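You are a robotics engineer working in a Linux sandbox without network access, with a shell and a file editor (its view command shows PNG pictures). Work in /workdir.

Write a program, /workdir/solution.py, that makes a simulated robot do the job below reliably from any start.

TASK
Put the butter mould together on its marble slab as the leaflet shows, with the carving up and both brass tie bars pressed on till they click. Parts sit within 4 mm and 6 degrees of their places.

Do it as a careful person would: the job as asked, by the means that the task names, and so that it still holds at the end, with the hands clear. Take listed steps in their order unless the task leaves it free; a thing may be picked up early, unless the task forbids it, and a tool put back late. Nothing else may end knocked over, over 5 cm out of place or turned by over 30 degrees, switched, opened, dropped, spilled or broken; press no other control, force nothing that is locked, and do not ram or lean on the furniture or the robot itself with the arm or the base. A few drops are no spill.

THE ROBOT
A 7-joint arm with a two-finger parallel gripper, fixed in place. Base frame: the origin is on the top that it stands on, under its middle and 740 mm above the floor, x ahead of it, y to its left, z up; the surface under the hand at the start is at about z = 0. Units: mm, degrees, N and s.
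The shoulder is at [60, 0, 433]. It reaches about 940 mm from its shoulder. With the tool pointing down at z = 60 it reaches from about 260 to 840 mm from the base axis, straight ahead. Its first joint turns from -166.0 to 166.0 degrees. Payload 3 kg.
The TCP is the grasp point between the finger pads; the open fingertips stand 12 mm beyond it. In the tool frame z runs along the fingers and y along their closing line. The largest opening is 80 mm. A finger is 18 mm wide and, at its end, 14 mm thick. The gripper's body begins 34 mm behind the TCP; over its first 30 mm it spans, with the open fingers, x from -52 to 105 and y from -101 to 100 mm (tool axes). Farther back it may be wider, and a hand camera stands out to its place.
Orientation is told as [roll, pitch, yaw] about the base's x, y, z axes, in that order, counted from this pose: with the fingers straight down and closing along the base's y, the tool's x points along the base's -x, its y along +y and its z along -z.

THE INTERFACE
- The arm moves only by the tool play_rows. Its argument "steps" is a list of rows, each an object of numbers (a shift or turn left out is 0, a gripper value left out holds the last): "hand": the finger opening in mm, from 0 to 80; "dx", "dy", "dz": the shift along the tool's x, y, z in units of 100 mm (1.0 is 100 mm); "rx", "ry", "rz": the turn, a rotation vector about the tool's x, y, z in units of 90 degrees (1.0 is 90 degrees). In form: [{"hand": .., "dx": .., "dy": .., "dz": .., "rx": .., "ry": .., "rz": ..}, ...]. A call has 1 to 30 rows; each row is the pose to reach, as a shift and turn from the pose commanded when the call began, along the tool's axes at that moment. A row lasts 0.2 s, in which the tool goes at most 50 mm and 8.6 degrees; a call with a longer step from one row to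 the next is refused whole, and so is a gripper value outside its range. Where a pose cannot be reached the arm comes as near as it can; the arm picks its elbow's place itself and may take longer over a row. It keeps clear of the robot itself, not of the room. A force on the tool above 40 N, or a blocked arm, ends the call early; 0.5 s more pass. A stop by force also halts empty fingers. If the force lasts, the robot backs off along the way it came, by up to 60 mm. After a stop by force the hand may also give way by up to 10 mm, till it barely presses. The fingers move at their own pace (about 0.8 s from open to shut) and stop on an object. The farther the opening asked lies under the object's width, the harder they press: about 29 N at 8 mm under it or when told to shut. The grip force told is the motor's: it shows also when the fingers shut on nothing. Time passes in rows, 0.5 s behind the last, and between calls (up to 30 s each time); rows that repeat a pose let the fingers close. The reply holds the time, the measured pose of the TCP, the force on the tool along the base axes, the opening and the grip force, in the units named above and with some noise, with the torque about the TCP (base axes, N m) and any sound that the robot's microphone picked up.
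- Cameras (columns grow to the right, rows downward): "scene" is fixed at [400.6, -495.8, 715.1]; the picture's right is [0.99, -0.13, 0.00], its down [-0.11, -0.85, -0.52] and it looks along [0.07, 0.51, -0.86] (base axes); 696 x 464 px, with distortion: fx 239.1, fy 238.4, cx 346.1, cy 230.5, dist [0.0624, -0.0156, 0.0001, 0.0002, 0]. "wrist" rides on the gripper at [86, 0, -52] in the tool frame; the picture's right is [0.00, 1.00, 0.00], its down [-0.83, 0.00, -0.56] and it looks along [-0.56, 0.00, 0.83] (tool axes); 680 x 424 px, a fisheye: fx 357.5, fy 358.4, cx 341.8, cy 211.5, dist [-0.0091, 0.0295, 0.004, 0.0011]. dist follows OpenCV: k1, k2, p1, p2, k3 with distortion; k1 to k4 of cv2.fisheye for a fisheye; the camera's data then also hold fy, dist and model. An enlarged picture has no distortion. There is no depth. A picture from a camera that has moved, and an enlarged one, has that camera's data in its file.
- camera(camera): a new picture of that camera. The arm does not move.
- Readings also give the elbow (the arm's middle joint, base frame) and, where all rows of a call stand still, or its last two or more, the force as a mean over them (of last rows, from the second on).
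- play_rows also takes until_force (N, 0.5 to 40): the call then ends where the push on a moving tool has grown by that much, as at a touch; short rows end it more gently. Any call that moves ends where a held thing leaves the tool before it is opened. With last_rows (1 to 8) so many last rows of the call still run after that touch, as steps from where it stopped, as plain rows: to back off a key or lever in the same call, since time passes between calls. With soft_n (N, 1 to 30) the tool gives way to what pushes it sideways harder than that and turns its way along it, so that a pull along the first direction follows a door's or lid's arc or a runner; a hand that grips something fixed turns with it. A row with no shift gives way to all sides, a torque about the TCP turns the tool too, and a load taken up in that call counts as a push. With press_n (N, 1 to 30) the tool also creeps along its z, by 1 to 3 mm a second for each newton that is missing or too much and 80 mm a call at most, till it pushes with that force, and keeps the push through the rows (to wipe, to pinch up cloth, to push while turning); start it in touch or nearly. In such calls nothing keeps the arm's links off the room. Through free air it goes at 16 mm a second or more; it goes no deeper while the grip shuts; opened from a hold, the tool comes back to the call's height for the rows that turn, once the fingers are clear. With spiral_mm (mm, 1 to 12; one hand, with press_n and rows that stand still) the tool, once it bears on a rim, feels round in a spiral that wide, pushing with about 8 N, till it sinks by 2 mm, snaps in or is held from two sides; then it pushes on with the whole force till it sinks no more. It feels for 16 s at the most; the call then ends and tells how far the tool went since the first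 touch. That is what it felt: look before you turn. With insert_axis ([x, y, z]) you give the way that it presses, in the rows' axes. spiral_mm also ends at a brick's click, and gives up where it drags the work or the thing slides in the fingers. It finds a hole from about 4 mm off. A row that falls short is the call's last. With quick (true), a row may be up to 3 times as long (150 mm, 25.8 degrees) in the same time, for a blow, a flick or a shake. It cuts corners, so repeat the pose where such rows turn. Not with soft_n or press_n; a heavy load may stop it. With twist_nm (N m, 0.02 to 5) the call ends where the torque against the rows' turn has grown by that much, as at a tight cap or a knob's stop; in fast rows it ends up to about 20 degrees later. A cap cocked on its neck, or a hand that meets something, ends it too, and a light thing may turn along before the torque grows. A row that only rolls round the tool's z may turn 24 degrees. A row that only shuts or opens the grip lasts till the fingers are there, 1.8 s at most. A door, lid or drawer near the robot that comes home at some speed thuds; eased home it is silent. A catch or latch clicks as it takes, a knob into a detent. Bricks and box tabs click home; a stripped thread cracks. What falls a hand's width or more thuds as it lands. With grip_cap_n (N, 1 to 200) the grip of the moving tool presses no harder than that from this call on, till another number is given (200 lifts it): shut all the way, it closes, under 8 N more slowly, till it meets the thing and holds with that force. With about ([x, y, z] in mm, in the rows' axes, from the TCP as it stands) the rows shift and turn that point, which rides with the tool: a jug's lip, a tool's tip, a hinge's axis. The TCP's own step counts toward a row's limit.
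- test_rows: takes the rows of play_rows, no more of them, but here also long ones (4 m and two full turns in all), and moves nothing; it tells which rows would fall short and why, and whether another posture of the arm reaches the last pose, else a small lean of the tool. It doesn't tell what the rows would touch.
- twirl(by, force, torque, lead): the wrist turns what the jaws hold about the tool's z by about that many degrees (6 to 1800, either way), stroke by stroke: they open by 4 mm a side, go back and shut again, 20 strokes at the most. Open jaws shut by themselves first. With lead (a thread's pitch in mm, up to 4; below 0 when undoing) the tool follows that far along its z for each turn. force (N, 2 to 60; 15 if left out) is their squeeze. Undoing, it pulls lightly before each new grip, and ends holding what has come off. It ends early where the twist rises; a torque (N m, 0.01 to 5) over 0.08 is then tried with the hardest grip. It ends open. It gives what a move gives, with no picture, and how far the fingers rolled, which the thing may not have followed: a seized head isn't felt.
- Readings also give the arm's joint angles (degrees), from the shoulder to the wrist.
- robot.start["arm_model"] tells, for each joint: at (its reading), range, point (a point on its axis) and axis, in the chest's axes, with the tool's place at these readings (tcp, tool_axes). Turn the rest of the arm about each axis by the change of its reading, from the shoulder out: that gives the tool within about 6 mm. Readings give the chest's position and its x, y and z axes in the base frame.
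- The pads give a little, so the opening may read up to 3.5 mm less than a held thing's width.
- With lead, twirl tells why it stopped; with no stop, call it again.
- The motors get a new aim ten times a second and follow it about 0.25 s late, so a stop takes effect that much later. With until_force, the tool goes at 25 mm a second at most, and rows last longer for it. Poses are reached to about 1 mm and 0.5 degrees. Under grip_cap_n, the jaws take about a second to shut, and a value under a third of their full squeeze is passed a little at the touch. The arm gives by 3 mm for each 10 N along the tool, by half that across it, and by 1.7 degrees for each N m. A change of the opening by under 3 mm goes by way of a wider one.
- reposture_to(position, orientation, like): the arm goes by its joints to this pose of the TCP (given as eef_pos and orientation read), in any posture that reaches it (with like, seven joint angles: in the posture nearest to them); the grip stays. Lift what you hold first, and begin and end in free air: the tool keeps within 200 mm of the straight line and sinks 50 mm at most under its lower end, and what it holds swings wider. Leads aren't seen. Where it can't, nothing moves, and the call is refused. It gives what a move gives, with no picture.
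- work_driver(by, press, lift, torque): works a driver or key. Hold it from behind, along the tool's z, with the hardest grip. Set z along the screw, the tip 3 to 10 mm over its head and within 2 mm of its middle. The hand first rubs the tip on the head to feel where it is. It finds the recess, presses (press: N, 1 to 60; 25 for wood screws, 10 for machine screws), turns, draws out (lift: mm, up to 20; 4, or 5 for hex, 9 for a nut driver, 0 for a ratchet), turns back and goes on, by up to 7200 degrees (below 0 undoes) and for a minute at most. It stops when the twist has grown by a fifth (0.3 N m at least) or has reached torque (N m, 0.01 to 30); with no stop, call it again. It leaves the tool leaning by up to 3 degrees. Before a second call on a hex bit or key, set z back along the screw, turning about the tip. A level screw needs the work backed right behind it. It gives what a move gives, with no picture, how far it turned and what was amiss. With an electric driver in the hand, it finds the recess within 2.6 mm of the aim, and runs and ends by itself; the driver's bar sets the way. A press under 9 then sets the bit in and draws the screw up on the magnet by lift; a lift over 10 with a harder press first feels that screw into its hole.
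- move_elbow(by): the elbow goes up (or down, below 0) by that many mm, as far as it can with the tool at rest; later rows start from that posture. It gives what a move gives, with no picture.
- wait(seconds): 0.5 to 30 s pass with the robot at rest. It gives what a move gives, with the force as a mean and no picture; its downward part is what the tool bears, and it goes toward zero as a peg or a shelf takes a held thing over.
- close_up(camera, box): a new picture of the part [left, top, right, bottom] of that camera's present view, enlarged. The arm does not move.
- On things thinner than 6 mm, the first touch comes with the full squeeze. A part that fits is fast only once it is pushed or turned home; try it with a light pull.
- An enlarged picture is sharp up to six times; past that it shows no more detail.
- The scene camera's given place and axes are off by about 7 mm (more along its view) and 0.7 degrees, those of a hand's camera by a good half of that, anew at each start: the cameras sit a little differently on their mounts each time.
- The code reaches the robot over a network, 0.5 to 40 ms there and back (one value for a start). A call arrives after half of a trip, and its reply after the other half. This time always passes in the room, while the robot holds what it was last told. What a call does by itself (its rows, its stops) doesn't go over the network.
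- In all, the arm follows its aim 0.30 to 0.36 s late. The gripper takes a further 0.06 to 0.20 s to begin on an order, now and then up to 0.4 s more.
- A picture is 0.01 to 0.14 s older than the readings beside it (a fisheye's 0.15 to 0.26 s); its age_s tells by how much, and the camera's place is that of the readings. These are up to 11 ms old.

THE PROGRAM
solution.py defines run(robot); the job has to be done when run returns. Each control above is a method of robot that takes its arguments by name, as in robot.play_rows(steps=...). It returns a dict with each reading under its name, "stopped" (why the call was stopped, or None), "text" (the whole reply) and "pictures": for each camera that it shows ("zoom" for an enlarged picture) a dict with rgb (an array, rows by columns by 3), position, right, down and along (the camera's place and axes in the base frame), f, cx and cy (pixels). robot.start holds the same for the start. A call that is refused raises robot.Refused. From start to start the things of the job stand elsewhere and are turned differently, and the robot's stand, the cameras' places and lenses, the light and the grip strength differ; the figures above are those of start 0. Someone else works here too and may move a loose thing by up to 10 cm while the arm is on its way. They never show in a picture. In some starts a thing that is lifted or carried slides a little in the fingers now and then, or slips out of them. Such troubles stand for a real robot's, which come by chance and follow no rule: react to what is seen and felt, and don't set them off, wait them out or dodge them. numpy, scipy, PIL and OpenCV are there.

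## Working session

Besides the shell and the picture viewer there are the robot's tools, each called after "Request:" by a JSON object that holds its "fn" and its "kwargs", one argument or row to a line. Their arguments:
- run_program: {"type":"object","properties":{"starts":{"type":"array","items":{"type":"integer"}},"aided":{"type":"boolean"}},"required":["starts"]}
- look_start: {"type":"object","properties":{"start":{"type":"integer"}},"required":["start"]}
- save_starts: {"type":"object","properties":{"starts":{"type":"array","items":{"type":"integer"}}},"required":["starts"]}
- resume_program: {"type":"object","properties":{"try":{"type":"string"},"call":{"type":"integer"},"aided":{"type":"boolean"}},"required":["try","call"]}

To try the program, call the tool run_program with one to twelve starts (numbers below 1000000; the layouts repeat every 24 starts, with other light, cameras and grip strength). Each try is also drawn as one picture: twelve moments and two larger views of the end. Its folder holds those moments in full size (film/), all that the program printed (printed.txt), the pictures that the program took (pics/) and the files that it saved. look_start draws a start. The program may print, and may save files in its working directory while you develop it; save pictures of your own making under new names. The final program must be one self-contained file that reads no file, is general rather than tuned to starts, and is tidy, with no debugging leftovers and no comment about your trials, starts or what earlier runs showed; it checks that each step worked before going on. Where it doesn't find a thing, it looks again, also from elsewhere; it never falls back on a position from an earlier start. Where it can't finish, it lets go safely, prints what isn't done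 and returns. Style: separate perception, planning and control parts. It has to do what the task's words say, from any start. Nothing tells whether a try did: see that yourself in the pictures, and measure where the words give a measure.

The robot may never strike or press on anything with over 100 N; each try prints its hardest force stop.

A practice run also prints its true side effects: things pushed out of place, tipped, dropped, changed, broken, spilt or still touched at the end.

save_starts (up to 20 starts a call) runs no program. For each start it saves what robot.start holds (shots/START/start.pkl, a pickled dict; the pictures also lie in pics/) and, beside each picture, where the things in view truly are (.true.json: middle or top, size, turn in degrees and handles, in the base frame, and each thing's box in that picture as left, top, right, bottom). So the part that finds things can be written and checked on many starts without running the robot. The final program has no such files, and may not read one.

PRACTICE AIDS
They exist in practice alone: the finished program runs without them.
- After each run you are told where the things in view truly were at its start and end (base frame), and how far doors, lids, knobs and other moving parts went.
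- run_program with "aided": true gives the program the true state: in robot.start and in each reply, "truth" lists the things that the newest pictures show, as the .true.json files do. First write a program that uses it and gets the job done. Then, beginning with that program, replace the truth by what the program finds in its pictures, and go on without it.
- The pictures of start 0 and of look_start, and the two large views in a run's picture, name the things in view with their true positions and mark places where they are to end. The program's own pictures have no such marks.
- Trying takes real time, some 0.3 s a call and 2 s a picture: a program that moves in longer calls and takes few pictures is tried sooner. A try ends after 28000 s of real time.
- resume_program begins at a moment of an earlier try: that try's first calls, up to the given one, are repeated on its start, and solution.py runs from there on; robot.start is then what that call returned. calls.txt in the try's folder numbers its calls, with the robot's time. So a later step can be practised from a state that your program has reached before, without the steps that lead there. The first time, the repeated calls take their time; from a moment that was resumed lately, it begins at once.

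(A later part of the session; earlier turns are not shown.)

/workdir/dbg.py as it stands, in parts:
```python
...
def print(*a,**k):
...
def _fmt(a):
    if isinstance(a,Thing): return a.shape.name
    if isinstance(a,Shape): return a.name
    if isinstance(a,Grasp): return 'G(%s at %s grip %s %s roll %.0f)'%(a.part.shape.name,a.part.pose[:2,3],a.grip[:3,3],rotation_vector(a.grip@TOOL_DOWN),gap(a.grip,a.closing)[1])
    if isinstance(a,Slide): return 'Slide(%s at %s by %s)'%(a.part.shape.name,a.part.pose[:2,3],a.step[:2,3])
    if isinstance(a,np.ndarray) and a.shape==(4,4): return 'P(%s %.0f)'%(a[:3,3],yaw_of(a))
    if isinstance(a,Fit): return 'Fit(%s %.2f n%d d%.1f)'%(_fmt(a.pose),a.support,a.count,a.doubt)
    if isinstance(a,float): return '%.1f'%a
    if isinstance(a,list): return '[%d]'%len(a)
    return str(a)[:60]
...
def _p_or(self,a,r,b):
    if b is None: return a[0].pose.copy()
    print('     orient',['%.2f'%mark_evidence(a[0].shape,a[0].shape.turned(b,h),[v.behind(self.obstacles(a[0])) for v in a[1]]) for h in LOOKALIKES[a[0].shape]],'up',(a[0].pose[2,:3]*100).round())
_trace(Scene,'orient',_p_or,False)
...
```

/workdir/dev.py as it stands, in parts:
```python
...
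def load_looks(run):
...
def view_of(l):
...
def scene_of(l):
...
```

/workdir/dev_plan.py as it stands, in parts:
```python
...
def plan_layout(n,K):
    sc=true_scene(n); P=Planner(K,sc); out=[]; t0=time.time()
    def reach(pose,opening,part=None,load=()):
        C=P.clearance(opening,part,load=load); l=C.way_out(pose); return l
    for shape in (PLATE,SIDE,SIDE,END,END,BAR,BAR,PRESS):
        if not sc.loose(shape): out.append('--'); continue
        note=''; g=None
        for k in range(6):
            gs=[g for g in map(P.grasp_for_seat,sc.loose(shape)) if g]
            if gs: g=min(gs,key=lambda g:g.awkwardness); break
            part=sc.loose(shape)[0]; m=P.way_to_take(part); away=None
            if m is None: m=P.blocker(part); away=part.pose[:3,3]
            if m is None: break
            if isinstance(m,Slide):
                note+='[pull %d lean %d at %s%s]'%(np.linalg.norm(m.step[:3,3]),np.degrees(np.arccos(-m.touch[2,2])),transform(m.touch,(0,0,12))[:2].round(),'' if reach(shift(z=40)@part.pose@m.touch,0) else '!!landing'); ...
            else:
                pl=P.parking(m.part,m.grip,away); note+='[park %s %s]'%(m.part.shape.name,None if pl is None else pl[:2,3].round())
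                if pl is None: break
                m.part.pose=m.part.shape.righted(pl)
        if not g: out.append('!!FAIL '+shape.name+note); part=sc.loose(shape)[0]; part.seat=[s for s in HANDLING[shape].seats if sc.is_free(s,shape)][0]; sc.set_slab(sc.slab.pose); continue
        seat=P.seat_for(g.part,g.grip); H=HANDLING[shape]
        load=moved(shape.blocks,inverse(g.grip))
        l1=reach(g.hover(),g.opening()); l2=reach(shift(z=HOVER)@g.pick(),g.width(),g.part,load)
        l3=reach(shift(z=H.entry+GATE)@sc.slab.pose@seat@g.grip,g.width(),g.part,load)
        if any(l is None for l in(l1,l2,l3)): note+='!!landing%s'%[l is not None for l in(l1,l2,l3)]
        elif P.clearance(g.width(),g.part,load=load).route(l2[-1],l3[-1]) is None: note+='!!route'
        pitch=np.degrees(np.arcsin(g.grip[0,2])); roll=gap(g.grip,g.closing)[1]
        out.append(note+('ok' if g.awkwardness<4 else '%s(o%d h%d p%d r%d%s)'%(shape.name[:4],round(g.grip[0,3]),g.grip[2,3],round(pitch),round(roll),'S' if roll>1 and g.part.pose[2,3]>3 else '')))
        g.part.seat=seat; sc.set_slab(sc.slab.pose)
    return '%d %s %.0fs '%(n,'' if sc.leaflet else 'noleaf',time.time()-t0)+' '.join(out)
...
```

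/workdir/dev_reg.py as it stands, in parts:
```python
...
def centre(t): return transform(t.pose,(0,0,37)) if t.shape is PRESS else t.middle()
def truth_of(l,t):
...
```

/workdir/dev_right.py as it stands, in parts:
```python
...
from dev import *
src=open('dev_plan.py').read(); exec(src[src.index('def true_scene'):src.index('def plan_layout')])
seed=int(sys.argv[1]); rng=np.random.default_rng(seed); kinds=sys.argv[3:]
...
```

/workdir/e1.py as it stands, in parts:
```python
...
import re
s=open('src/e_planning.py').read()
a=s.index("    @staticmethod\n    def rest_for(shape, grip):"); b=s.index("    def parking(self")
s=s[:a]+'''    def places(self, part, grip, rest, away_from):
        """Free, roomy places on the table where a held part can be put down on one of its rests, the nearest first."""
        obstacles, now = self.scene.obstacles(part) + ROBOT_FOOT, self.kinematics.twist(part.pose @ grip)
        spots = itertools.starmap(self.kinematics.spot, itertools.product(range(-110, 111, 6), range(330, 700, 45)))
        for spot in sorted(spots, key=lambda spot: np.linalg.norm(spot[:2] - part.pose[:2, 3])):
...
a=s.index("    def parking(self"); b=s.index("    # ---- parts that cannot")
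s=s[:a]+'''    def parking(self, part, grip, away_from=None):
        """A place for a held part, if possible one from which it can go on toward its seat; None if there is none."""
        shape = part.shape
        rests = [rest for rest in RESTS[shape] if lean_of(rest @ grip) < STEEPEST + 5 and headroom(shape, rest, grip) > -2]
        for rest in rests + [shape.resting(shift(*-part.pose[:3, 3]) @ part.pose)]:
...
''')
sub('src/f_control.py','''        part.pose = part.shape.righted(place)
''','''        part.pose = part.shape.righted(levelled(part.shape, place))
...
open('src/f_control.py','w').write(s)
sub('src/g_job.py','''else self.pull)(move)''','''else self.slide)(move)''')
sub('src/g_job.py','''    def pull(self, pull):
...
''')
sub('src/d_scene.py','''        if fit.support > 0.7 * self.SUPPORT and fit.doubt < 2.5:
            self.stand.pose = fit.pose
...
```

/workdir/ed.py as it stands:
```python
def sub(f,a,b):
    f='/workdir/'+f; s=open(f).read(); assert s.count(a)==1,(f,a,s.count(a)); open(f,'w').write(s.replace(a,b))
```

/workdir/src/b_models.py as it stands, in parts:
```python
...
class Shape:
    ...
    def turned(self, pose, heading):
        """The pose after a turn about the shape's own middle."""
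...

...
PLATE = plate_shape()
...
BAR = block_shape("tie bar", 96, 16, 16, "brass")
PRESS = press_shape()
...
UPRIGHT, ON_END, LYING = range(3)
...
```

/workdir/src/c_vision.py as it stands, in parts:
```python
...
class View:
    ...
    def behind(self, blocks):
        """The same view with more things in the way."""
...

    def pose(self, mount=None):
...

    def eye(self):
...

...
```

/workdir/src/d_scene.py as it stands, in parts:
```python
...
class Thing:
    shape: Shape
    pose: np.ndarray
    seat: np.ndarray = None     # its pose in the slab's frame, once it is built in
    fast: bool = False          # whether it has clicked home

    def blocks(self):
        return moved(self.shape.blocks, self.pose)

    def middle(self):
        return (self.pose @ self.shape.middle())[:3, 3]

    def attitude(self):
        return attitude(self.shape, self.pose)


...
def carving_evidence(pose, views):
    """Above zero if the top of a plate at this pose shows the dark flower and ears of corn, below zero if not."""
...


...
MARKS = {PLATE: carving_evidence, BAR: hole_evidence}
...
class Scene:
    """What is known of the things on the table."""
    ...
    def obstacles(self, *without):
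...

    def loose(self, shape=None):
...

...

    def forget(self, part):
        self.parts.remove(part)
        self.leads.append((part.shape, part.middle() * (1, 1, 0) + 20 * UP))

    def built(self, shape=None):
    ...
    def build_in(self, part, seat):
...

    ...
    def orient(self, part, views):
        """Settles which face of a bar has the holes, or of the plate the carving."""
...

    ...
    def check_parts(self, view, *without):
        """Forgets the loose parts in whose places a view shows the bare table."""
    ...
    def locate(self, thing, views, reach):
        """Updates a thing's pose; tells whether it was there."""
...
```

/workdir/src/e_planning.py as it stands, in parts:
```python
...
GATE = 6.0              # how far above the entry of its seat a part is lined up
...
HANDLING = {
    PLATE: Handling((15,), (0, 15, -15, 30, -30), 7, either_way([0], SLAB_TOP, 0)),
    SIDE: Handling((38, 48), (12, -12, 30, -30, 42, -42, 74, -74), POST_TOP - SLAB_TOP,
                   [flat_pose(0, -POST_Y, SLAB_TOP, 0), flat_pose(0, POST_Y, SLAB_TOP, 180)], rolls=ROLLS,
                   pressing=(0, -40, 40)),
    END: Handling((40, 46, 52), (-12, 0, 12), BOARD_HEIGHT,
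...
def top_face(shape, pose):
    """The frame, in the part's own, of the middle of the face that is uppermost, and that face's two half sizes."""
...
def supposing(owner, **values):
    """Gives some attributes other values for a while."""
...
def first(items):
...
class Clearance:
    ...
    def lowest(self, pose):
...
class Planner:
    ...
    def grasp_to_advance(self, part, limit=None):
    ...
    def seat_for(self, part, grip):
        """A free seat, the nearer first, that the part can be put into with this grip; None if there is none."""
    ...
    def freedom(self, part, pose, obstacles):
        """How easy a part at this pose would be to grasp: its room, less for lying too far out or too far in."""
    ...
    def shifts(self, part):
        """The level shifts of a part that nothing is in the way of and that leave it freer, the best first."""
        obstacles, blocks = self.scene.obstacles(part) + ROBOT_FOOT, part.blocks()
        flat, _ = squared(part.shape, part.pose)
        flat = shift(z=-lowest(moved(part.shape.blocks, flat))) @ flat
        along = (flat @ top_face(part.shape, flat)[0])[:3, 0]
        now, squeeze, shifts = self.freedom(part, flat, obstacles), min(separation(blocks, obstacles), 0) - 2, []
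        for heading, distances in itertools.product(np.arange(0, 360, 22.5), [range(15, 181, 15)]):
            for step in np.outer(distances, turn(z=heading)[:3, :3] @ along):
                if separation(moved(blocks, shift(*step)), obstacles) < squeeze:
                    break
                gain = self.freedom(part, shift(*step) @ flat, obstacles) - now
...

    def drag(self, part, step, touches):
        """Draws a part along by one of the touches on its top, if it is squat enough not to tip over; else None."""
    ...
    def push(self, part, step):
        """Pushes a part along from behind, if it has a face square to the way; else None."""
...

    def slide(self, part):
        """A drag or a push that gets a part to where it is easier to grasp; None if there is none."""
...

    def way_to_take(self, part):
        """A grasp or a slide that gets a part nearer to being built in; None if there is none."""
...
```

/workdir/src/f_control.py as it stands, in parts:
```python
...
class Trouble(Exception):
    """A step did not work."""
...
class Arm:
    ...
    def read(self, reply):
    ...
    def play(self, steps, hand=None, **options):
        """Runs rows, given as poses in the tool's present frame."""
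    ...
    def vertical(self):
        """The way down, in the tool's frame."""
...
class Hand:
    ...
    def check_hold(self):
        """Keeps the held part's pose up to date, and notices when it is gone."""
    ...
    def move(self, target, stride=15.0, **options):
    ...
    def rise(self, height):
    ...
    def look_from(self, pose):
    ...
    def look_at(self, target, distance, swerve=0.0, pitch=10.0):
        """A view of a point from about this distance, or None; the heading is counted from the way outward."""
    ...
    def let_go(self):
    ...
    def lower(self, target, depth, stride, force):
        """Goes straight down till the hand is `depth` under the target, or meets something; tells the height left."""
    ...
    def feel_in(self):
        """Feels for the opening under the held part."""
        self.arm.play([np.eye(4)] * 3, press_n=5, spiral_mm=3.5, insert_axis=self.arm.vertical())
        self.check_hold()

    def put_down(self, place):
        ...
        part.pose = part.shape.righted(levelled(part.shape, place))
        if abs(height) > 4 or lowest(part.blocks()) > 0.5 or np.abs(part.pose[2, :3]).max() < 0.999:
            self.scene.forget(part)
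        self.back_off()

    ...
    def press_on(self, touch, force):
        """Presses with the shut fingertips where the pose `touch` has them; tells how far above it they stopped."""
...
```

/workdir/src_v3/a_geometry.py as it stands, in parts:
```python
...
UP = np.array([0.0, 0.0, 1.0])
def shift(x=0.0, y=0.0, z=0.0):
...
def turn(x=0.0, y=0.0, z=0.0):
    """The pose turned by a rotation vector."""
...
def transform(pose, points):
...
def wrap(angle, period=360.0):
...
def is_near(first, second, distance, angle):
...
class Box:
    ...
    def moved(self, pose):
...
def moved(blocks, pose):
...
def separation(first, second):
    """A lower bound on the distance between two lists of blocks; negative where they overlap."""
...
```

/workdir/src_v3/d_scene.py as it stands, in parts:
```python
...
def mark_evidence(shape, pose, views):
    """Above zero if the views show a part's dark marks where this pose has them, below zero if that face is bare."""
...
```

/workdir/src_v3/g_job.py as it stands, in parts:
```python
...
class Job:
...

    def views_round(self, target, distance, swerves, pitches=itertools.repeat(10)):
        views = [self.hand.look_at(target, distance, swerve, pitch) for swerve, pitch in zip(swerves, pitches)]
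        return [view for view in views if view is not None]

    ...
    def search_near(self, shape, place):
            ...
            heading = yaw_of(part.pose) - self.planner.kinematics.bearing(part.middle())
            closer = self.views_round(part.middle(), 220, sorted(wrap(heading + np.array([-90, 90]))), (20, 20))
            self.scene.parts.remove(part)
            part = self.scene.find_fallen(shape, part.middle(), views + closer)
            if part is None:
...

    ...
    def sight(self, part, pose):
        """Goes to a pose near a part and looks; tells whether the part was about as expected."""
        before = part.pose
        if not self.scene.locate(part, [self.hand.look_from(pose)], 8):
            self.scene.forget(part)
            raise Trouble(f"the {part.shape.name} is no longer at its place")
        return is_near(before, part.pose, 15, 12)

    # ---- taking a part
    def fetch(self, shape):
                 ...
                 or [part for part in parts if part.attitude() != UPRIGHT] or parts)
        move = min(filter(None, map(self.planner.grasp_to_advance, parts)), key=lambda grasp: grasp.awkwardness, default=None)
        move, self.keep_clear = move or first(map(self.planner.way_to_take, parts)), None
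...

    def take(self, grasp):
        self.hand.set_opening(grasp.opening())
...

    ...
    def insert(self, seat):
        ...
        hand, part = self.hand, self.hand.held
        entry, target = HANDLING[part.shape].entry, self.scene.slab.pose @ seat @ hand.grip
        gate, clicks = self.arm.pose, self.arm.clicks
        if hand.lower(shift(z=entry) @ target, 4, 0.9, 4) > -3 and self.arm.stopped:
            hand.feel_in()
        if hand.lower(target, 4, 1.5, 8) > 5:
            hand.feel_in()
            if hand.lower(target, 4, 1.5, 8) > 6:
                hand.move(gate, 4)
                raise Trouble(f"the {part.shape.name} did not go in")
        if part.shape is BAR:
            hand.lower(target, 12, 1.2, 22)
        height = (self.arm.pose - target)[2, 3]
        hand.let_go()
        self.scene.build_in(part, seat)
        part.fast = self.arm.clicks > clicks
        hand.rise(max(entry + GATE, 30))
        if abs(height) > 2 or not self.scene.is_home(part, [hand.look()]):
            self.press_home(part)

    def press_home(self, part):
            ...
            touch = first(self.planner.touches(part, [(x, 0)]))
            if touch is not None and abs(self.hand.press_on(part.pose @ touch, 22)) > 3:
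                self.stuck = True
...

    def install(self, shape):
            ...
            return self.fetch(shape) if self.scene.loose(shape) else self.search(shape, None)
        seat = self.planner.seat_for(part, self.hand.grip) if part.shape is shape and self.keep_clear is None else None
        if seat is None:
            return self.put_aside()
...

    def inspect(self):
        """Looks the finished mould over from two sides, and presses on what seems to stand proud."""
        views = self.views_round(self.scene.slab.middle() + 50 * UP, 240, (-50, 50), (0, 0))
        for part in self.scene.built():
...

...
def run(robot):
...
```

```bash
cd /workdir && cat > /tmp/e.py <<'EOF'
from ed import sub
g='src/g_job.py'
sub(g,'''    def views_round(self, target, distance, swerves, pitches=itertools.repeat(10)):
        views = [self.hand.look_at(target, distance, swerve, pitch) for swerve, pitch in zip(swerves, pitches)]
''','''    def views_round(self, target, distance, swerves, pitches=(10,)):
        views = [self.hand.look_at(target, distance, swerve, pitch)
                 for swerve, pitch in zip(swerves, itertools.cycle(pitches))]
''')
sub(g,'''            closer = self.views_round(part.middle(), 220, sorted(wrap(heading + np.array([-90, 90]))), (20, 20))
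            self.scene.parts.remove(part)
''','''            closer = self.views_round(part.middle(), 220, sorted(wrap(heading + np.array([-90, 90]))), (-10,))
            self.scene.remove(part)
''')
sub(g,'''        """Goes to a pose near a part and looks; tells whether the part was about as expected."""
        before = part.pose
        if not self.scene.locate(part, [self.hand.look_from(pose)], 8):
            self.scene.forget(part)
            raise Trouble(f"the {part.shape.name} is no longer at its place")
        return is_near(before, part.pose, 15, 12)
''','''        """Goes to a pose near a part and looks; tells whether it and its neighbours were about as expected."""
        before, views = part.pose, [self.hand.look_from(pose)]
        if not self.scene.locate(part, views, 8):
            self.scene.forget(part)
            raise Trouble(f"the {part.shape.name} is no longer at its place")
        if part.shape is PLATE and part.attitude() == UPRIGHT:
            self.scene.orient(part, views)
        return is_near(before, part.pose, 15, 12) and not self.scene.leads
''')
sub(g,'''        entry, target = HANDLING[part.shape].entry, self.scene.slab.pose @ seat @ hand.grip
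        gate, clicks = self.arm.pose, self.arm.clicks
        if hand.lower(shift(z=entry) @ target, 4, 0.9, 4) > -3 and self.arm.stopped:
            hand.feel_in()
        if hand.lower(target, 4, 1.5, 8) > 5:
            hand.feel_in()
            if hand.lower(target, 4, 1.5, 8) > 6:
                hand.move(gate, 4)
                raise Trouble(f"the {part.shape.name} did not go in")
        if part.shape is BAR:
            hand.lower(target, 12, 1.2, 22)
        height = (self.arm.pose - target)[2, 3]
        hand.let_go()
        self.scene.build_in(part, seat)
        part.fast = self.arm.clicks > clicks
        hand.rise(max(entry + GATE, 30))
''','''        entry, target = HANDLING[part.shape].entry, self.scene.slab.pose @ seat @ hand.grip
        clicks = self.arm.clicks
        seated = hand.enter(target, entry)
        if part.shape is BAR:
            if seated:
                hand.lower(target, 12, 1.2, 22)
            seated = part.fast = self.arm.clicks > clicks
        height = (self.arm.pose - target)[2, 3]
        if not seated:
            part.misses += 1
            hand.rise(entry + GATE - height)
            raise Trouble(f"the {part.shape.name} did not go in")
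        hand.let_go()
        self.scene.build_in(part, seat)
        hand.rise(max(entry + GATE, 30))
''')
sub(g,"abs(self.hand.press_on(part.pose @ touch, 22)) > 3","abs(self.hand.press_on(touch, 22)) > 3")
sub(g,'''        seat = self.planner.seat_for(part, self.hand.grip) if part.shape is shape and self.keep_clear is None else None
''','''        wanted = part.shape is shape and part.misses < 2 and self.keep_clear is None
        seat = self.planner.seat_for(part, self.hand.grip) if wanted else None
''')
sub(g,"240, (-50, 50), (0, 0))","240, (-50, 50), (0,))")
f='src/f_control.py'
sub(f,'''        """Feels for the opening under the held part."""
        self.arm.play([np.eye(4)] * 3, press_n=5, spiral_mm=3.5, insert_axis=self.arm.vertical())
        self.check_hold()
''','''        """Feels for the opening under the held part; tells whether it did so without straying."""
        start = self.arm.pose
        self.arm.play([np.eye(4)] * 3, press_n=5, spiral_mm=3.5, insert_axis=self.arm.vertical())
        self.check_hold()
        return np.linalg.norm((self.arm.pose - start)[:2, 3]) < 6

    def enter(self, target, entry):
        """Lowers the held part into a seat that begins `entry` above the target; tells whether it went in."""
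        slack = min(5, entry - 4)
        if self.lower(shift(z=entry) @ target, 4, 0.9, 4) > -3 and self.arm.stopped and not self.feel_in():
            return False
        return self.lower(target, 4, 1.5, 8) < slack or (self.feel_in() and self.lower(target, 4, 1.5, 8) < slack + 1)
''')
sub(f,'''        if abs(height) > 4 or lowest(part.blocks()) > 0.5 or np.abs(part.pose[2, :3]).max() < 0.999:
''','''        if part.misses or abs(height) > 4 or lowest(part.blocks()) > 0.5 or np.abs(part.pose[2, :3]).max() < 0.999:
''')
d='src/d_scene.py'
sub(d,'''    fast: bool = False          # whether it has clicked home
''','''    fast: bool = False          # whether it has clicked home
    misses: int = 0             # how often it did not go into its seat
''')
sub(d,'''    def forget(self, part):
        self.parts.remove(part)
        self.leads.append((part.shape, part.middle() * (1, 1, 0) + 20 * UP))
''','''    def remove(self, part):
        self.parts = [other for other in self.parts if other is not part]

    def forget(self, part):
        """Drops what is known of a part, and notes where to look for it."""
        if part in self.parts:
            self.remove(part)
            self.leads.append((part.shape, part.middle() * (1, 1, 0) + 20 * UP))
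''')
sub('dbg.py',"a.step[:2,3])","a.step[:2])")
sub('dbg.py',"mark_evidence(a[0].shape,a[0].shape.turned(b,h),","MARKS[a[0].shape](a[0].shape.turned(b,h),")
sub('dbg.py',"['%.2f'%MARKS","['%.3f'%MARKS")
sub('dev_plan.py',"np.linalg.norm(m.step[:3,3])","np.linalg.norm(m.step)")
sub('dev_plan.py',"part.pose=m.step@part.pose","part.pose=shift(*m.step)@part.pose")
sub('dev_right.py',"np.linalg.norm(m.step[:3,3])","np.linalg.norm(m.step)")
sub('dev_right.py',"part.pose=m.step@part.pose","part.pose=shift(*m.step)@part.pose")
EOF
python3 /tmp/e.py && cat >> dbg.py <<'EOF'
_cp=Scene.check_parts
def _cp2(self,view,*w):
    b=list(self.parts); _cp(self,view,*w)
    for p in b:
        if p not in self.parts: print('     check_parts forgot',p.shape.name,p.middle(),'true',[t['centre'] for t in _ST['truth'] or [] if p.shape.name in t['name']])
Scene.check_parts=_cp2
EOF
sed -i 's/\\|REFUSED"/\\|REFUSED\\|check_parts"/' tr.sh
./build.sh dbg.py; export OMP_NUM_THREADS=1 OPENBLAS_NUM_THREADS=1; time python3 dev_plan.py 2>&1 | cut -c1-220
```

```text
2689 solution.py
0  6s carv(o0 h19 p30 r0) ok side(o30 h38 p0 r0) ok ok ok tie (o12 h15 p0 r0) ok
1  30s [pull 59 lean 19 at [24.  6.]][pull 180 lean 10 at [41.  6.]]ok ok ok ok end (o-12 h52 p0 r0) ok !!routetie (o0 h18 p20 r0) butt(o0 h62 p7 r0)
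2  8s ok ok side(o30 h48 p0 r12S) ok end (o-12 h52 p0 r0) ok ok ok
3  3s ok ok side(o-12 h48 p0 r0) ok end (o12 h52 p0 r0) tie (o0 h16 p-10 r0) tie (o24 h16 p-10 r0) ok
4  6s carv(o15 h16 p-10 r0) ok ok ok ok ok tie (o0 h16 p-10 r0) ok
5 noleaf 6s carv(o0 h18 p20 r0) ok side(o-12 h38 p0 r8) ok ok ok tie (o24 h18 p-20 r0) ok
6  9s ok ok side(o30 h38 p-10 r0) ok ok ok tie (o24 h19 p-30 r0) ok
7  6s carv(o0 h19 p30 r0) ok side(o30 h38 p-10 r0) ok ok ok ok ok
8 noleaf 6s ok ok side(o30 h38 p-10 r8S) ok end (o12 h46 p0 r0) ok ok ok
9  6s ok ok ok ok ok tie (o-12 h15 p0 r0) tie (o-24 h16 p10 r0) ok
10  15s [pull 75 lean 19 at [-4.  7.]][park carved plate [ 412. -128.]]ok ok side(o30 h38 p0 r0) ok end (o-12 h52 p0 r0) ok tie (o0 h16 p-10 r0) ok
11  18s [pull 180 lean 19 at [-13. -12.]]carv(o0 h16 p10 r0) ok side(o74 h38 p0 r24S) ok ok ok ok ok
12  8s carv(o-15 h18 p20 r0) ok side(o12 h38 p-10 r8) ok ok ok tie (o24 h15 p0 r0) ok
13 noleaf 6s ok ok side(o30 h38 p0 r0) ok ok ok tie (o24 h16 p-10 r0) ok
14  22s [park carved plate [377.  91.]]ok ok side(o12 h38 p0 r8) ok ok tie (o-24 h16 p10 r0) [park butter press [  14. -327.]][pull 45 lean 0 at [0. 0.]]ok ok
15  6s ok ok ok ok end (o-12 h40 p10 r0) ok tie (o0 h16 p-10 r0) ok
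16  6s ok ok ok ok ok tie (o0 h16 p10 r0) tie (o-24 h20 p40 r0) ok
17  5s carv(o-30 h16 p10 r0) ok ok ok end (o-12 h46 p0 r0) ok tie (o0 h16 p10 r0) ok
18 noleaf 8s ok side(o30 h38 p0 r0) side(o74 h38 p-20 r0) ok ok ok tie (o24 h18 p-20 r0) ok
19  22s [pull 179 lean 20 at [-39.   6.]][pull 29 lean 0 at [0. 0.]][pull 135 lean 0 at [0. 0.]]ok ok ok ok ok ok tie (o-24 h18 p20 r0) ok
20  13s [park carved plate [ -20. -320.]]ok ok side(o30 h38 p-10 r0) ok end (o12 h40 p-10 r0) ok tie (o12 h16 p-10 r0) butt(o0 h62 p-7 r0)
21  11s [park carved plate [377.  91.]]ok ok side(o74 h38 p-20 r0) ok ok tie (o-24 h15 p0 r0) tie (o-24 h20 p40 r0) ok
22  7s carv(o-30 h16 p10 r0) ok side(o-74 h38 p10 r0) ok end (o-12 h52 p0 r0) ok tie (o0 h16 p-10 r0) ok
23 noleaf 7s ok ok side(o-12 h48 p0 r0) ok end (o-12 h46 p0 r0) ok tie (o-12 h16 p10 r0) ok
real	2m2.415s
user	3m57.140s
sys	0m1.192s
```

```bash
cd /workdir && sed -n '/def way_to_take/,/def survey_poses/p' src_v3/e_planning.py; sed -n '/def pull\|def slide/,/def way_to_take/p' src_v3/e_planning.py | head -70; for r in 019_start1 019_start11 019_start19 021_start14 023_start10; do echo == $r; grep "take(\|slide(\|put_aside" runs/$r/log.txt | head -5 | cut -c1-130; done
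```

```text
    def way_to_take(self, part):
        """A grasp or a slide that gets a part nearer to being built in; None if there is none."""
        return self.grasp_to_advance(part) or self.any_grasp(part) or self.pull(part) or self.push(part)

    def blocker(self, part):
        """The grasp of a neighbour that has to be put aside before the part can be taken; None if none helps."""
        near = sorted((other for other in self.scene.loose() if other is not part),
                      key=lambda other: np.linalg.norm(other.middle() - part.middle()))[:3]
        for group in (group for size in (1, 2, 3) for group in itertools.combinations(near, size)):
            with supposing(self.scene, parts=[other for other in self.scene.parts if other not in group]):
                helps = self.way_to_take(part) is not None
            grasp = first(map(self.any_grasp, group)) if helps else None
            if grasp is not None:
                return grasp
        return None

    def survey_poses(self, twist):
    def pull(self, part):
        """The shortest pull that frees a part that lies flat on the table; None if there is none."""
        blocks, (_, half) = part.blocks(), top_face(part.shape, part.pose)
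        if lowest(blocks) > 2 or corners_of(blocks)[:, 2].max() > 22:
            return None
        spots = {(along * half[0], across * half[1] * (half[1] > 20))
                 for along in (0, 0.4, -0.4, 0.72, -0.72) for across in (0, 0.5, -0.5)}
        touches = list(itertools.islice(self.touches(part, sorted(spots)), 12))
        clearance, start = self.clearance(0, part), part.pose
        for distance, heading in itertools.product((30, 50, 75, 100, 130, 165) if touches else (), range(0, 360, 20)):
            step = shift(*(distance * turn(z=heading)[:3, 0]))
            sweep = [blend(start, step @ start, share) for share in np.linspace(0.2, 1.05, 6)]
            if not (self.scene.is_table(corners_of(moved(blocks, step)))
                    and min(separation(moved(part.shape.blocks, pose), clearance.obstacles) for pose in sweep) > 8):
                continue
            with supposing(part, pose=blend(start, step @ start, 0.85)):
                freed = self.grasp_to_advance(part, limit=24) is not None
            for touch in touches if freed else ():
                if clearance.can_pass([pose @ touch for pose in sweep] + [shift(z=40) @ step @ start @ touch], 2.0):
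                    return Slide(part, touch, step, True)
        return None

    def push(self, part):
        """The shortest push that gets a part well away from what it leans on or lies close to; else None."""
        clearance, blocks, middle = self.clearance(0, part), part.blocks(), part.middle()
        ways = [sign * unit(axis * (1, 1, 0)) for axis in part.pose[:3, :3].T if abs(axis[2]) < 0.9 for sign in (1, -1)]
        heights = (max(middle[2] - 5, 3), corners_of(blocks)[:, 2].max() - 8)
        for distance, way in itertools.product((45, 70, 110, 160), ways):
            sweep = [moved(blocks, shift(*share * distance * way)) for share in np.linspace(0.1, 1, 10)]
            room = [separation(swept, clearance.obstacles + ROBOT_FOOT) for swept in sweep]
            if min(room) < -2 or room[-1] < 35 or not self.scene.is_table(corners_of(sweep[-1])):
                continue
            for height, pitch, yaw in itertools.product(heights, PITCHES, range(0, 360, 90)):
                tool = flat_pose(*middle[:2], height, np.degrees(np.arctan2(way[1], way[0])) + yaw)
                tool = tool @ turn(y=pitch) @ TOOL_DOWN @ shift(9 * np.sign(pitch), 0, -FINGERTIP)
                starts = (shift(*-back * way) @ tool for back in range(10, 200, 3))
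                start = first(pose for pose in starts if separation(moved(clearance.fingers, pose), blocks) > 4)
                step = shift(*(distance + 4) * way)
                path = [shift(z=40) @ start, start, blend(start, step @ start, 0.5), step @ start]
                if (not self.is_shunned(start) and self.clearance(0).can_pass(path[:2], 1.0)
                        and clearance.can_glide(path + [step @ path[0]]) and self.clearance(0).way_out(path[0])):
                    return Slide(part, inverse(part.pose) @ start, step, False)
        return None

    def way_to_take(self, part):
== 019_start1
#62 t90 take(G(butter press at [319.4  37.9] grip [ 0.  0. 62.] [  3.9   9.5 -44.9] roll 0))
#76 t145 put_aside()
#130 t281 take(G(carved plate at [310.2  40.1] grip [15. -0. 15.] [  0.   0. 180.] roll 0))
#176 t354 take(G(side board at [464.9 644.8] grip [-12.   0.  38.] [0. 0. 0.] roll 0))
#214 t419 take(G(side board at [223.7 685.6] grip [12. -0. 38.] [  0.   0. 180.] roll 0))
== 019_start11
== 019_start19
#64 t100 take(G(butter press at [ 318.  -144.8] grip [ 0.  0. 62.] [  0.   0. -45.] roll 0))
#93 t187 take(G(butter press at [ 245.1 -109.9] grip [ 0.  0. 62.] [ 15.7  15.7 -89. ] roll 0))
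#103 t234 put_aside()
#149 t345 take(G(carved plate at [ 269.5 -117.9] grip [ 0.   0.  16.6] [ 0. 10.  0.] roll 0))
#181 t406 take(G(side board at [287.8 185.6] grip [12. -0. 38.] [  0.   0. 180.] roll 0))
== 021_start14
#62 t97 take(G(carved plate at [197.3 -45.9] grip [30.   0.  19.5] [ 0. 30.  0.] roll 0))
#79 t132 put_aside()
#85 t140 put_aside()
#99 t160 take(G(carved plate at [377.1  91. ] grip [ 0.  0. 15.] [0. 0. 0.] roll 0))
#151 t272 take(G(side board at [ 756.4 -196.5] grip [-12.   0.  38.] [0. 0. 0.] roll 0))
== 023_start10
#63 t95 take(G(tie bar at [323.4  14.3] grip [ 0.  0. 15.] [  0.   0. 180.] roll 0))
#77 t153 put_aside()
#107 t208 take(G(butter press at [361.6 157.2] grip [ 0.  0. 62.] [0. 0. 0.] roll 0))
#118 t257 put_aside()
#132 t280 slide(Slide(carved plate at [194.5  86.7] by [100.   0.]))
```

```bash
cd /workdir && cat > /tmp/e.py <<'EOF'
from ed import sub
p='src/e_planning.py'
s=open(p).read()
a=s.index('    def slide(self, part):'); b=s.index('    def survey_poses')
s=s[:a]+'''    def frees(self, slide):
        """Whether the part could be grasped after a slide."""
        part = slide.part
        with supposing(part, pose=shift(*0.85 * slide.step) @ part.pose):
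            return self.grasp_to_advance(part, limit=24) is not None

    def slide(self, part):
        """A drag or a push that gets a part to where it is easier to grasp; None if there is none."""
        half = top_face(part.shape, part.pose)[1]
        spots = [(x * half[0], y * half[1]) for x in (0, 0.4, -0.4, 0.72, -0.72) for y in (0, 0.5, -0.5)]
        spots = [spot for spot in spots if (half - np.abs(spot)).min() > 4.9]
        touches = [] if part.shape.knob else list(itertools.islice(self.touches(part, spots), 8))
        slides = filter(None, (self.drag(part, step, touches) or self.push(part, step)
                               for step in self.shifts(part)[:60]))
        slides = list(itertools.islice(slides, 12))
        return first(filter(self.frees, slides)) or first(slides)

    def blocker(self, part, way):
        """The grasp of a neighbour that has to be put aside before `way` finds a move for the part; else None."""
        near = sorted((other for other in self.scene.loose() if other is not part),
                      key=lambda other: np.linalg.norm(other.middle() - part.middle()))[:3]
        for group in (group for size in (1, 2, 3) for group in itertools.combinations(near, size)):
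            with supposing(self.scene, parts=[other for other in self.scene.parts if other not in group]):
                helps = way(part) is not None
            grasp = first(map(self.any_grasp, group)) if helps else None
            if grasp is not None:
                return grasp
        return None

    def next_move(self, parts):
        """A grasp or a slide, and the one of some parts that it gets nearer to its seat; None if there is none."""
        grasps = list(filter(None, map(self.grasp_to_advance, parts)))
        if grasps:
            grasp = min(grasps, key=lambda grasp: grasp.awkwardness)
            return grasp, grasp.part
        for way, directly, part in itertools.product((self.any_grasp, self.slide), (True, False), parts):
            move = way(part) if directly else self.blocker(part, way)
            if move is not None:
                return move, part
        return None

'''+s[b:]
open(p,'w').write(s)
sub(p,'''        for heading, distances in itertools.product(np.arange(0, 360, 22.5), [range(15, 181, 15)]):
            for step in np.outer(distances, turn(z=heading)[:3, :3] @ along):
''','''        for heading in np.arange(0, 360, 22.5):
            for step in np.outer(range(15, 181, 15), turn(z=heading)[:3, :3] @ along):
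''')
g='src/g_job.py'
s=open(g).read()
a=s.index('        move = min(filter(None, map(self.planner.grasp_to_advance'); b=s.index('    def take(self, grasp)')
s=s[:a]+'''        plan = self.planner.next_move(parts)
        if plan is None:
            self.planner.shunned.clear()
            self.scene.forget(parts[0])
            raise Trouble(f"the {parts[0].shape.name} cannot be reached")
        move, part = plan
        self.keep_clear = None if move.part is part else part.middle()
        (self.take if isinstance(move, Grasp) else self.slide)(move)

'''+s[b:]
open(g,'w').write(s)
sub('dev_plan.py','''            part=sc.loose(shape)[0]; m=P.way_to_take(part); away=None
            if m is None: m=P.blocker(part); away=part.pose[:3,3]
            if m is None: break
''','''            m,part=P.next_move(sc.loose(shape)) or (None,None)
            if m is None: break
            away=None if m.part is part else part.middle()
''')
sub('dev_plan.py',"note+='[pull %d lean %d at %s%s]'%(","note+='[%s %d lean %d at %s%s]'%('drag' if m.on_top else 'push',")
sub('dev_right.py','''        m=P.way_to_take(part); away=None
        if m is None: m=P.blocker(part); away=part.middle(); note+='blocker '
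        if m is None: note+='!!STUCK'; break
''','''        m,_=P.next_move([part]) or (None,None); away=None
        if m is None: note+='!!STUCK'; break
        if m.part is not part: away=part.middle(); note+='blocker '
''')
EOF
python3 /tmp/e.py; export OMP_NUM_THREADS=1 OPENBLAS_NUM_THREADS=1; time python3 dev_plan.py 1 10 11 14 19 20 2>&1 | cut -c1-260
```

```text
1  65s [drag 59 lean 19 at [24.  6.]][park tie bar [ 455. -144.]][park carved plate [ 336. -168.]][park carved plate [ 340. -175.]]ok ok ok ok end (o-12 h52 p0 r0) ok !!routetie (o0 h18 p20 r0) butt(o0 h62 p7 r0)
10  41s [drag 75 lean 19 at [-4.  7.]][park carved plate [ 412. -128.]]ok ok side(o30 h38 p0 r0) ok end (o-12 h52 p0 r0) ok tie (o0 h16 p-10 r0) ok
11  21s [park butter press [ 455. -144.]][park carved plate [289. 237.]]ok ok side(o74 h38 p0 r24S) ok ok ok tie (o24 h16 p-10 r0) ok
14  28s [park carved plate [377.  91.]]ok ok side(o12 h38 p0 r8) ok ok tie (o-24 h16 p10 r0) [park butter press [  14. -327.]][drag 45 lean 0 at [0. 0.]]ok ok
19  47s [drag 179 lean 20 at [-39.   6.]][park side board [151. 364.]]ok ok ok ok ok ok tie (o-24 h18 p20 r0) ok
20  14s [park carved plate [ -20. -320.]]ok ok side(o30 h38 p-10 r0) ok end (o12 h40 p-10 r0) ok tie (o12 h16 p-10 r0) butt(o0 h62 p-7 r0)
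real	1m51.941s
user	3m34.306s
sys	0m0.261s
```

```bash
cd /workdir && cat > /tmp/e.py <<'EOF'
from ed import sub
p='src/e_planning.py'
s=open(p).read()
a=s.index('    def slide(self, part):'); b=s.index('    def blocker(self')
s=s[:a]+'''    def slides(self, part, steps):
        """The drags and pushes that move a part by one of the steps."""
        half = top_face(part.shape, part.pose)[1]
        spots = [(x * half[0], y * half[1]) for x in (0, 0.4, -0.4, 0.72, -0.72) for y in (0, 0.5, -0.5)]
        spots = [spot for spot in spots if (half - np.abs(spot)).min() > 4.9]
        touches = list(itertools.islice(self.touches(part, spots), 8)) if spots and not part.shape.knob else []
        return filter(None, (self.drag(part, step, touches) or self.push(part, step) for step in steps))

    def freeing_slide(self, part):
        """The shortest slide after which a part can be grasped; None if there is none."""
        return first(filter(self.frees, self.slides(part, sorted(self.shifts(part), key=np.linalg.norm))))

    def any_slide(self, part):
        return first(self.slides(part, self.shifts(part)))

'''+s[b:]
open(p,'w').write(s)
sub(p,'''        for way, directly, part in itertools.product((self.any_grasp, self.slide), (True, False), parts):
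''','''        ways = (self.any_grasp, self.freeing_slide, self.any_slide)
        for way, directly, part in itertools.product(ways, (True, False), parts):
''')
sub(p,'''            for step in np.outer(range(15, 181, 15), turn(z=heading)[:3, :3] @ along):
                if separation(moved(blocks, shift(*step)), obstacles) < squeeze:
                    break
                gain = self.freedom(part, shift(*step) @ flat, obstacles) - now
                if gain > 8 and np.linalg.norm(step) > 20:
                    shifts.append((gain - 0.06 * np.linalg.norm(step), step))
''','''            way = turn(z=heading)[:3, :3] @ along
            for distance in range(30, 181, 30):
                if any(separation(moved(blocks, shift(*(distance - short) * way)), obstacles) < squeeze
                       for short in (20, 10, 0)):
                    break
                gain = self.freedom(part, shift(*distance * way) @ flat, obstacles) - now
                if gain > 8:
                    shifts.append((gain - 0.06 * distance, distance * way))
''')
EOF
python3 /tmp/e.py; export OMP_NUM_THREADS=1 OPENBLAS_NUM_THREADS=1; time python3 dev_plan.py 1 10 11 14 19 20 2>&1 | cut -c1-260
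```

```text
1  125s [park butter press [ 320. -203.]][drag 89 lean 19 at [-4. -7.]]carv(o0 h16 p-10 r0) ok ok ok end (o-12 h52 p0 r0) ok !!routetie (o0 h18 p20 r0) ok
10  114s [park tie bar [ 370. -113.]][drag 119 lean 19 at [-0.  6.]]carv(o0 h16 p-10 r0) ok side(o30 h38 p0 r0) ok end (o-12 h52 p0 r0) ok tie (o0 h16 p-10 r0) ok
11  27s [park butter press [ 455. -144.]][park carved plate [289. 237.]]ok ok side(o74 h38 p0 r24S) ok ok ok tie (o24 h16 p-10 r0) ok
14  32s [park carved plate [377.  91.]]ok ok side(o12 h38 p0 r8) ok ok tie (o-24 h16 p10 r0) [park butter press [  14. -327.]][drag 60 lean 0 at [0. 0.]]ok ok
19  85s [park butter press [ 301. -287.]][drag 119 lean 20 at [4. 7.]]carv(o0 h16 p10 r0) ok ok ok ok ok tie (o-24 h18 p20 r0) ok
20  18s [park carved plate [ -20. -320.]]ok ok side(o30 h38 p-10 r0) ok end (o12 h40 p-10 r0) ok tie (o12 h16 p-10 r0) butt(o0 h62 p-7 r0)
real	3m46.644s
user	6m38.616s
sys	0m0.323s
```

```bash
cd /workdir && sed -n '/def freedom/,/def survey_poses/p' src/e_planning.py && sed -n '/def fetch/,/def put_aside/p' src/g_job.py
```

```text
    def freedom(self, part, pose, obstacles):
        """How easy a part at this pose would be to grasp: its room, less for lying too far out or too far in."""
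        blocks, middle = moved(part.shape.blocks, pose), (pose @ part.shape.middle())[:3, 3]
        radius = np.linalg.norm((middle - self.kinematics.shoulder)[:2])
        overhead = min(block.distance(middle * (1, 1, 0) + 180 * UP) for block in obstacles)
        return (min(separation(blocks, obstacles), 45) + 0.3 * min(overhead, 170)
                - 0.4 * max(radius - 680, 300 - radius, 0) - max(30 - self.scene.table_margin(corners_of(blocks)), 0))

    def shifts(self, part):
        """The level shifts of a part that nothing is in the way of and that leave it freer, the best first."""
        obstacles, blocks = self.scene.obstacles(part) + ROBOT_FOOT, part.blocks()
        flat, _ = squared(part.shape, part.pose)
        flat = shift(z=-lowest(moved(part.shape.blocks, flat))) @ flat
        along = (flat @ top_face(part.shape, flat)[0])[:3, 0]
        now, squeeze, shifts = self.freedom(part, flat, obstacles), min(separation(blocks, obstacles), 0) - 2, []
        for heading in np.arange(0, 360, 22.5):
            way = turn(z=heading)[:3, :3] @ along
            for distance in range(30, 181, 30):
                if any(separation(moved(blocks, shift(*(distance - short) * way)), obstacles) < squeeze
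                       for short in (20, 10, 0)):
                    break
                gain = self.freedom(part, shift(*distance * way) @ flat, obstacles) - now
                if gain > 8:
                    shifts.append((gain - 0.06 * distance, distance * way))
        return [step for _, step in sorted(shifts, key=lambda entry: -entry[0])]

    def drag(self, part, step, touches):
        """Draws a part along by one of the touches on its top, if it is squat enough not to tip over; else None."""
        face, half = top_face(part.shape, part.pose)
        face, clearance = part.pose @ face, self.clearance(0, part)
        footing = (half / np.maximum(np.abs(unit(step) @ face[:3, :2]), 1e-3)).min()
        if footing < 0.9 * np.abs(part.shape.size @ inverse(part.pose)[:3, :3] @ face[:3, 2]) / 2:
            return None
        for touch in touches:
            end = shift(*step) @ touch
            if clearance.can_glide([shift(z=-3) @ touch, shift(z=-3) @ end, shift(z=40) @ end]):
                return Slide(part, inverse(part.pose) @ touch, step, True)
        return None

    def push(self, part, step):
        """Pushes a part along from behind, if it has a face square to the way; else None."""
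        clearance, crowded, blocks, way = self.clearance(0, part), self.clearance(0), part.blocks(), unit(step)
        if np.abs(way @ squared(part.shape, part.pose)[0][:3, :3]).max() < 0.99:
            return None
        behind = part.middle() - way * ((part.middle() - corners_of(blocks[:1])) @ way).max()
        heights = (max(part.middle()[2] - 5, 3), corners_of(blocks[:1])[:, 2].max() - 6)
        points = np.array([(*behind[:2], height) for height in heights])
        for pose in self.fingertip_poses(points, np.degrees(np.arctan2(way[1], way[0])) + np.arange(0, 360, 90)):
            starts = (shift(*-back * way) @ pose for back in range(3, 100, 3))
            start = first(pose for pose in starts if separation(moved(clearance.fingers, pose), blocks) > 4)
            if start is not None and crowded.can_pass([start, shift(z=40) @ start], 1.0):
                end = shift(*step) @ start
                if clearance.can_glide([start, end, shift(z=40) @ end]) and crowded.way_out(shift(z=40) @ start):
                    return Slide(part, inverse(part.pose) @ start, step, False)
        return None

    def frees(self, slide):
        """Whether the part could be grasped after a slide."""
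        part = slide.part
        with supposing(part, pose=shift(*0.85 * slide.step) @ part.pose):
            return self.grasp_to_advance(part, limit=24) is not None

    def slides(self, part, steps):
        """The drags and pushes that move a part by one of the steps."""
        half = top_face(part.shape, part.pose)[1]
        spots = [(x * half[0], y * half[1]) for x in (0, 0.4, -0.4, 0.72, -0.72) for y in (0, 0.5, -0.5)]
        spots = [spot for spot in spots if (half - np.abs(spot)).min() > 4.9]
        touches = list(itertools.islice(self.touches(part, spots), 8)) if spots and not part.shape.knob else []
        return filter(None, (self.drag(part, step, touches) or self.push(part, step) for step in steps))

    def freeing_slide(self, part):
        """The shortest slide after which a part can be grasped; None if there is none."""
        return first(filter(self.frees, self.slides(part, sorted(self.shifts(part), key=np.linalg.norm))))

    def any_slide(self, part):
        return first(self.slides(part, self.shifts(part)))

    def blocker(self, part, way):
        """The grasp of a neighbour that has to be put aside before `way` finds a move for the part; else None."""
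        near = sorted((other for other in self.scene.loose() if other is not part),
                      key=lambda other: np.linalg.norm(other.middle() - part.middle()))[:3]
        for group in (group for size in (1, 2, 3) for group in itertools.combinations(near, size)):
            with supposing(self.scene, parts=[other for other in self.scene.parts if other not in group]):
                helps = way(part) is not None
            grasp = first(map(self.any_grasp, group)) if helps else None
            if grasp is not None:
                return grasp
        return None

    def next_move(self, parts):
        """A grasp or a slide, and the one of some parts that it gets nearer to its seat; None if there is none."""
        grasps = list(filter(None, map(self.grasp_to_advance, parts)))
        if grasps:
            grasp = min(grasps, key=lambda grasp: grasp.awkwardness)
            return grasp, grasp.part
        ways = (self.any_grasp, self.freeing_slide, self.any_slide)
        for way, directly, part in itertools.product(ways, (True, False), parts):
            move = way(part) if directly else self.blocker(part, way)
            if move is not None:
                return move, part
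        return None

    def survey_poses(self, twist):
    def fetch(self, shape):
        """Makes one move toward holding a part of this shape; what has fallen is seen to first."""
        parts = self.scene.loose(shape)
        parts = (list(filter(self.scene.on_slab, self.scene.loose()))
                 or [part for part in parts if part.attitude() != UPRIGHT] or parts)
        plan = self.planner.next_move(parts)
        if plan is None:
            self.planner.shunned.clear()
            self.scene.forget(parts[0])
            raise Trouble(f"the {parts[0].shape.name} cannot be reached")
        move, part = plan
        self.keep_clear = None if move.part is part else part.middle()
        (self.take if isinstance(move, Grasp) else self.slide)(move)

    def take(self, grasp):
        self.hand.set_opening(grasp.opening())
        with self.heading_for(grasp.pick()):
            if self.sight(grasp.part, grasp.hover()) and self.planner.can_pick(grasp, margin=0.5):
                self.hand.take(grasp)
                self.stuck = False

    def slide(self, slide):
        self.hand.set_opening(0)
        with self.heading_for(slide.part.pose @ slide.touch):
            if self.sight(slide.part, slide.hover()):
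                self.hand.slide(slide)

    def put_aside(self):
```

```bash
cd /workdir && cat > dev_marks.py <<'EOF'
from dev_reg import *
def one(run):
    out=[]
    try: L=load_looks(run)
    except Exception: return out
    for l in L:
        if 'file' not in l or not l['truth']: continue
        sc,h=scene_of(l); v=view_of(l)
        if 'sight' in l['by'] and sc.loose():
            t=min(sc.loose(),key=lambda p:min(b.distance(transform(l['tool'],(0,0,85))) for b in p.blocks()))
            if t.shape in (PLATE,PRESS) and t.attitude()==UPRIGHT and sc.locate(t,[v],8):
                tr=truth_of(l,t); out.append(('carv',run[5:],l['n'],t.shape.name,carving_evidence(t.pose,[v.behind(sc.obstacles(t))]),tr and tr.get('tilt')))
            sc,h=scene_of(l)
        before=list(sc.parts); sc.check_parts(v,h)
        for p in before:
            if p not in sc.parts:
                tr=truth_of(l,p); out.append(('gone',run[5:],l['n'],p.shape.name,-1 if tr is None else np.linalg.norm(centre(p)-tr['centre']),l['by'][-3:]))
    return out
if __name__=='__main__':
    runs=[r for p in sys.argv[1:] for r in sorted(glob.glob('runs/'+p)) if os.path.exists(r+'/looks.pkl')]
    with Pool(2) as p: R=sum(p.map(one,runs,1),[])
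    print('plate',sorted(round(float(r[4]),2) for r in R if r[0]=='carv' and r[3]=='carved plate'))
    print([r[1:3] for r in R if r[0]=='carv' and r[3]=='carved plate' and r[4]<0.03])
    print('press',sorted(round(float(r[4]),2) for r in R if r[0]=='carv' and r[3]!='carved plate'))
    G=[r for r in R if r[0]=='gone']; print(len(G),'gone; with small true offset:')
    for r in G:
        if r[4]<15: print(r[1:])
EOF
export OMP_NUM_THREADS=1 OPENBLAS_NUM_THREADS=1; time python3 dev_marks.py '01[7-9]*' '02*'
```

```text
plate [-0.15, -0.12, -0.12, -0.12, -0.1, -0.1, -0.08, -0.06, 0.05, 0.15, 0.15, 0.15, 0.24, 0.26, 0.28, 0.28, 0.3, 0.3, 0.3, 0.3, 0.3, 0.31, 0.31, 0.31, 0.32, 0.33, 0.33, 0.34, 0.34, 0.34, 0.35, 0.36, 0.37, 0.38, 0.38]
[('023_start20', 135), ('023_start20', 168), ('023_start20', 202), ('023_start20', 250), ('023_start20', 355), ('023_start20', 420), ('023_start20', 431), ('023_start20', 491)]
press [-0.27, -0.18, -0.18, -0.18, -0.17, -0.17, -0.14, -0.13, -0.13, -0.11]
63 gone; with small true offset:
real	0m28.692s
user	0m45.500s
sys	0m5.262s
```

```bash
cd /workdir && cat dev_fall.py; cat dev_det.py | head -40; ls runs/*/survey.pkl | wc -l
```

```text
from dev import *
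TN={'side board':'grooved side board','end board':'dark end board','tie bar':'brass tie bar'}
def cases(pats):
    for pat in pats:
      for run in sorted(glob.glob('runs/'+pat)):
        if not os.path.exists(run+'/falls.pkl') or not glob.glob(run+'/pics/*'): continue
        L=load_looks(run)
        for i,f in enumerate(pickle.load(open(run+'/falls.pkl','rb'))):
            nm=TN.get(f['shape'],f['shape']); known=[p for n,p,_,_ in f['things'] if n==f['shape']]
            sh=NAMES[f['shape']]
            tr=[t for k in f['looks'] for t in L[k]['truth'] or [] if t['name']==nm and all(np.linalg.norm((p@sh.middle())[:3,3]-t['centre'])>12 for p in known)]
            tr=tr[-1] if tr else None
            if tr and tr['foot_top_z'][0]>60 and tr['centre'][2]>110: continue
            yield run[5:],i,f,[L[k] for k in f['looks']],tr
def setup(f,ls):
    sc,_=scene_of(f); return sc,NAMES[f['shape']],[view_of(l) for l in ls]
def judge(part,tr,place):
    near=tr is not None and np.abs(np.subtract(tr['centre'],place)[:2]).max()<170
    if part is None: return 'MISS' if near else 'ok-none'
    if tr is None: return 'FALSE'
    e=np.linalg.norm(part.middle()-tr['centre']); c=corners_of(part.blocks())[:,2]
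    if part.shape is PRESS: e=np.linalg.norm(transform(part.pose,(0,0,37))-tr['centre'])
    dz=np.abs(np.array([c.min(),c.max()])-tr['foot_top_z']).max()
    return ('ok' if e<3.5 and dz<3.5 else 'ROUGH' if e<8 and dz<10 else 'WRONG')+' %.1f %.1f'%(e,dz)
if __name__=='__main__':
    sel=os.environ.get('SH',''); half=os.environ.get('H'); n=0; T=0
    for k,(run,i,f,ls,tr) in enumerate(cases(sys.argv[1:])):
        if sel not in f['shape'] or (half and k%2!=int(half)): continue
        sc,sh,views=setup(f,ls); t=time.process_time(); p=sc.find_fallen(sh,f['place'],views); t=time.process_time()-t
        r=judge(p,tr,f['place']); n+=1; T+=t
        if not r.startswith('ok') or os.environ.get('ALL'): print(run,i,f['shape'],len(ls),r,tr and (tr['centre'],tr.get('tilt')),None if p is None else p.middle().round(),flush=True)
    print(n,'cases, %.1f s each'%(T/n))
from dev import *
for f in sorted(glob.glob('runs/0*/survey.pkl')):
    views,zooms=pickle.load(open(f,'rb')); lens=Lens(); Vs=[]
    for w in views:
        tool=shift(*w['p']); tool[:3,:3]=w['R']
        Vs.append(View(w['pic'],lens,moved(finger_blocks(80),tool)+ROBOT_FOOT))
    truth=[t for w in views for t in w['truth']]
    t0=time.time(); lens.learn_table(Vs); sc=Scene(); sc.find_leaflet(Vs); t1=time.time(); ok=sc.find_slab(Vs); t2=time.time()
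    Z=[View(z['pic'],lens) for z in zooms if 'slab' in z['thing']['name']]
    fit=calibrate_mount(lens,sc.slab.pose,Z); sc.set_slab(fit.pose); t3=time.time()
    sc.find_parts(Vs)
    print(f[5:16],'%.1f %.1f %.1f %.1f'%(t1-t0,t2-t1,t3-t2,time.time()-t3),cmp_scene(sc,truth))
8
```

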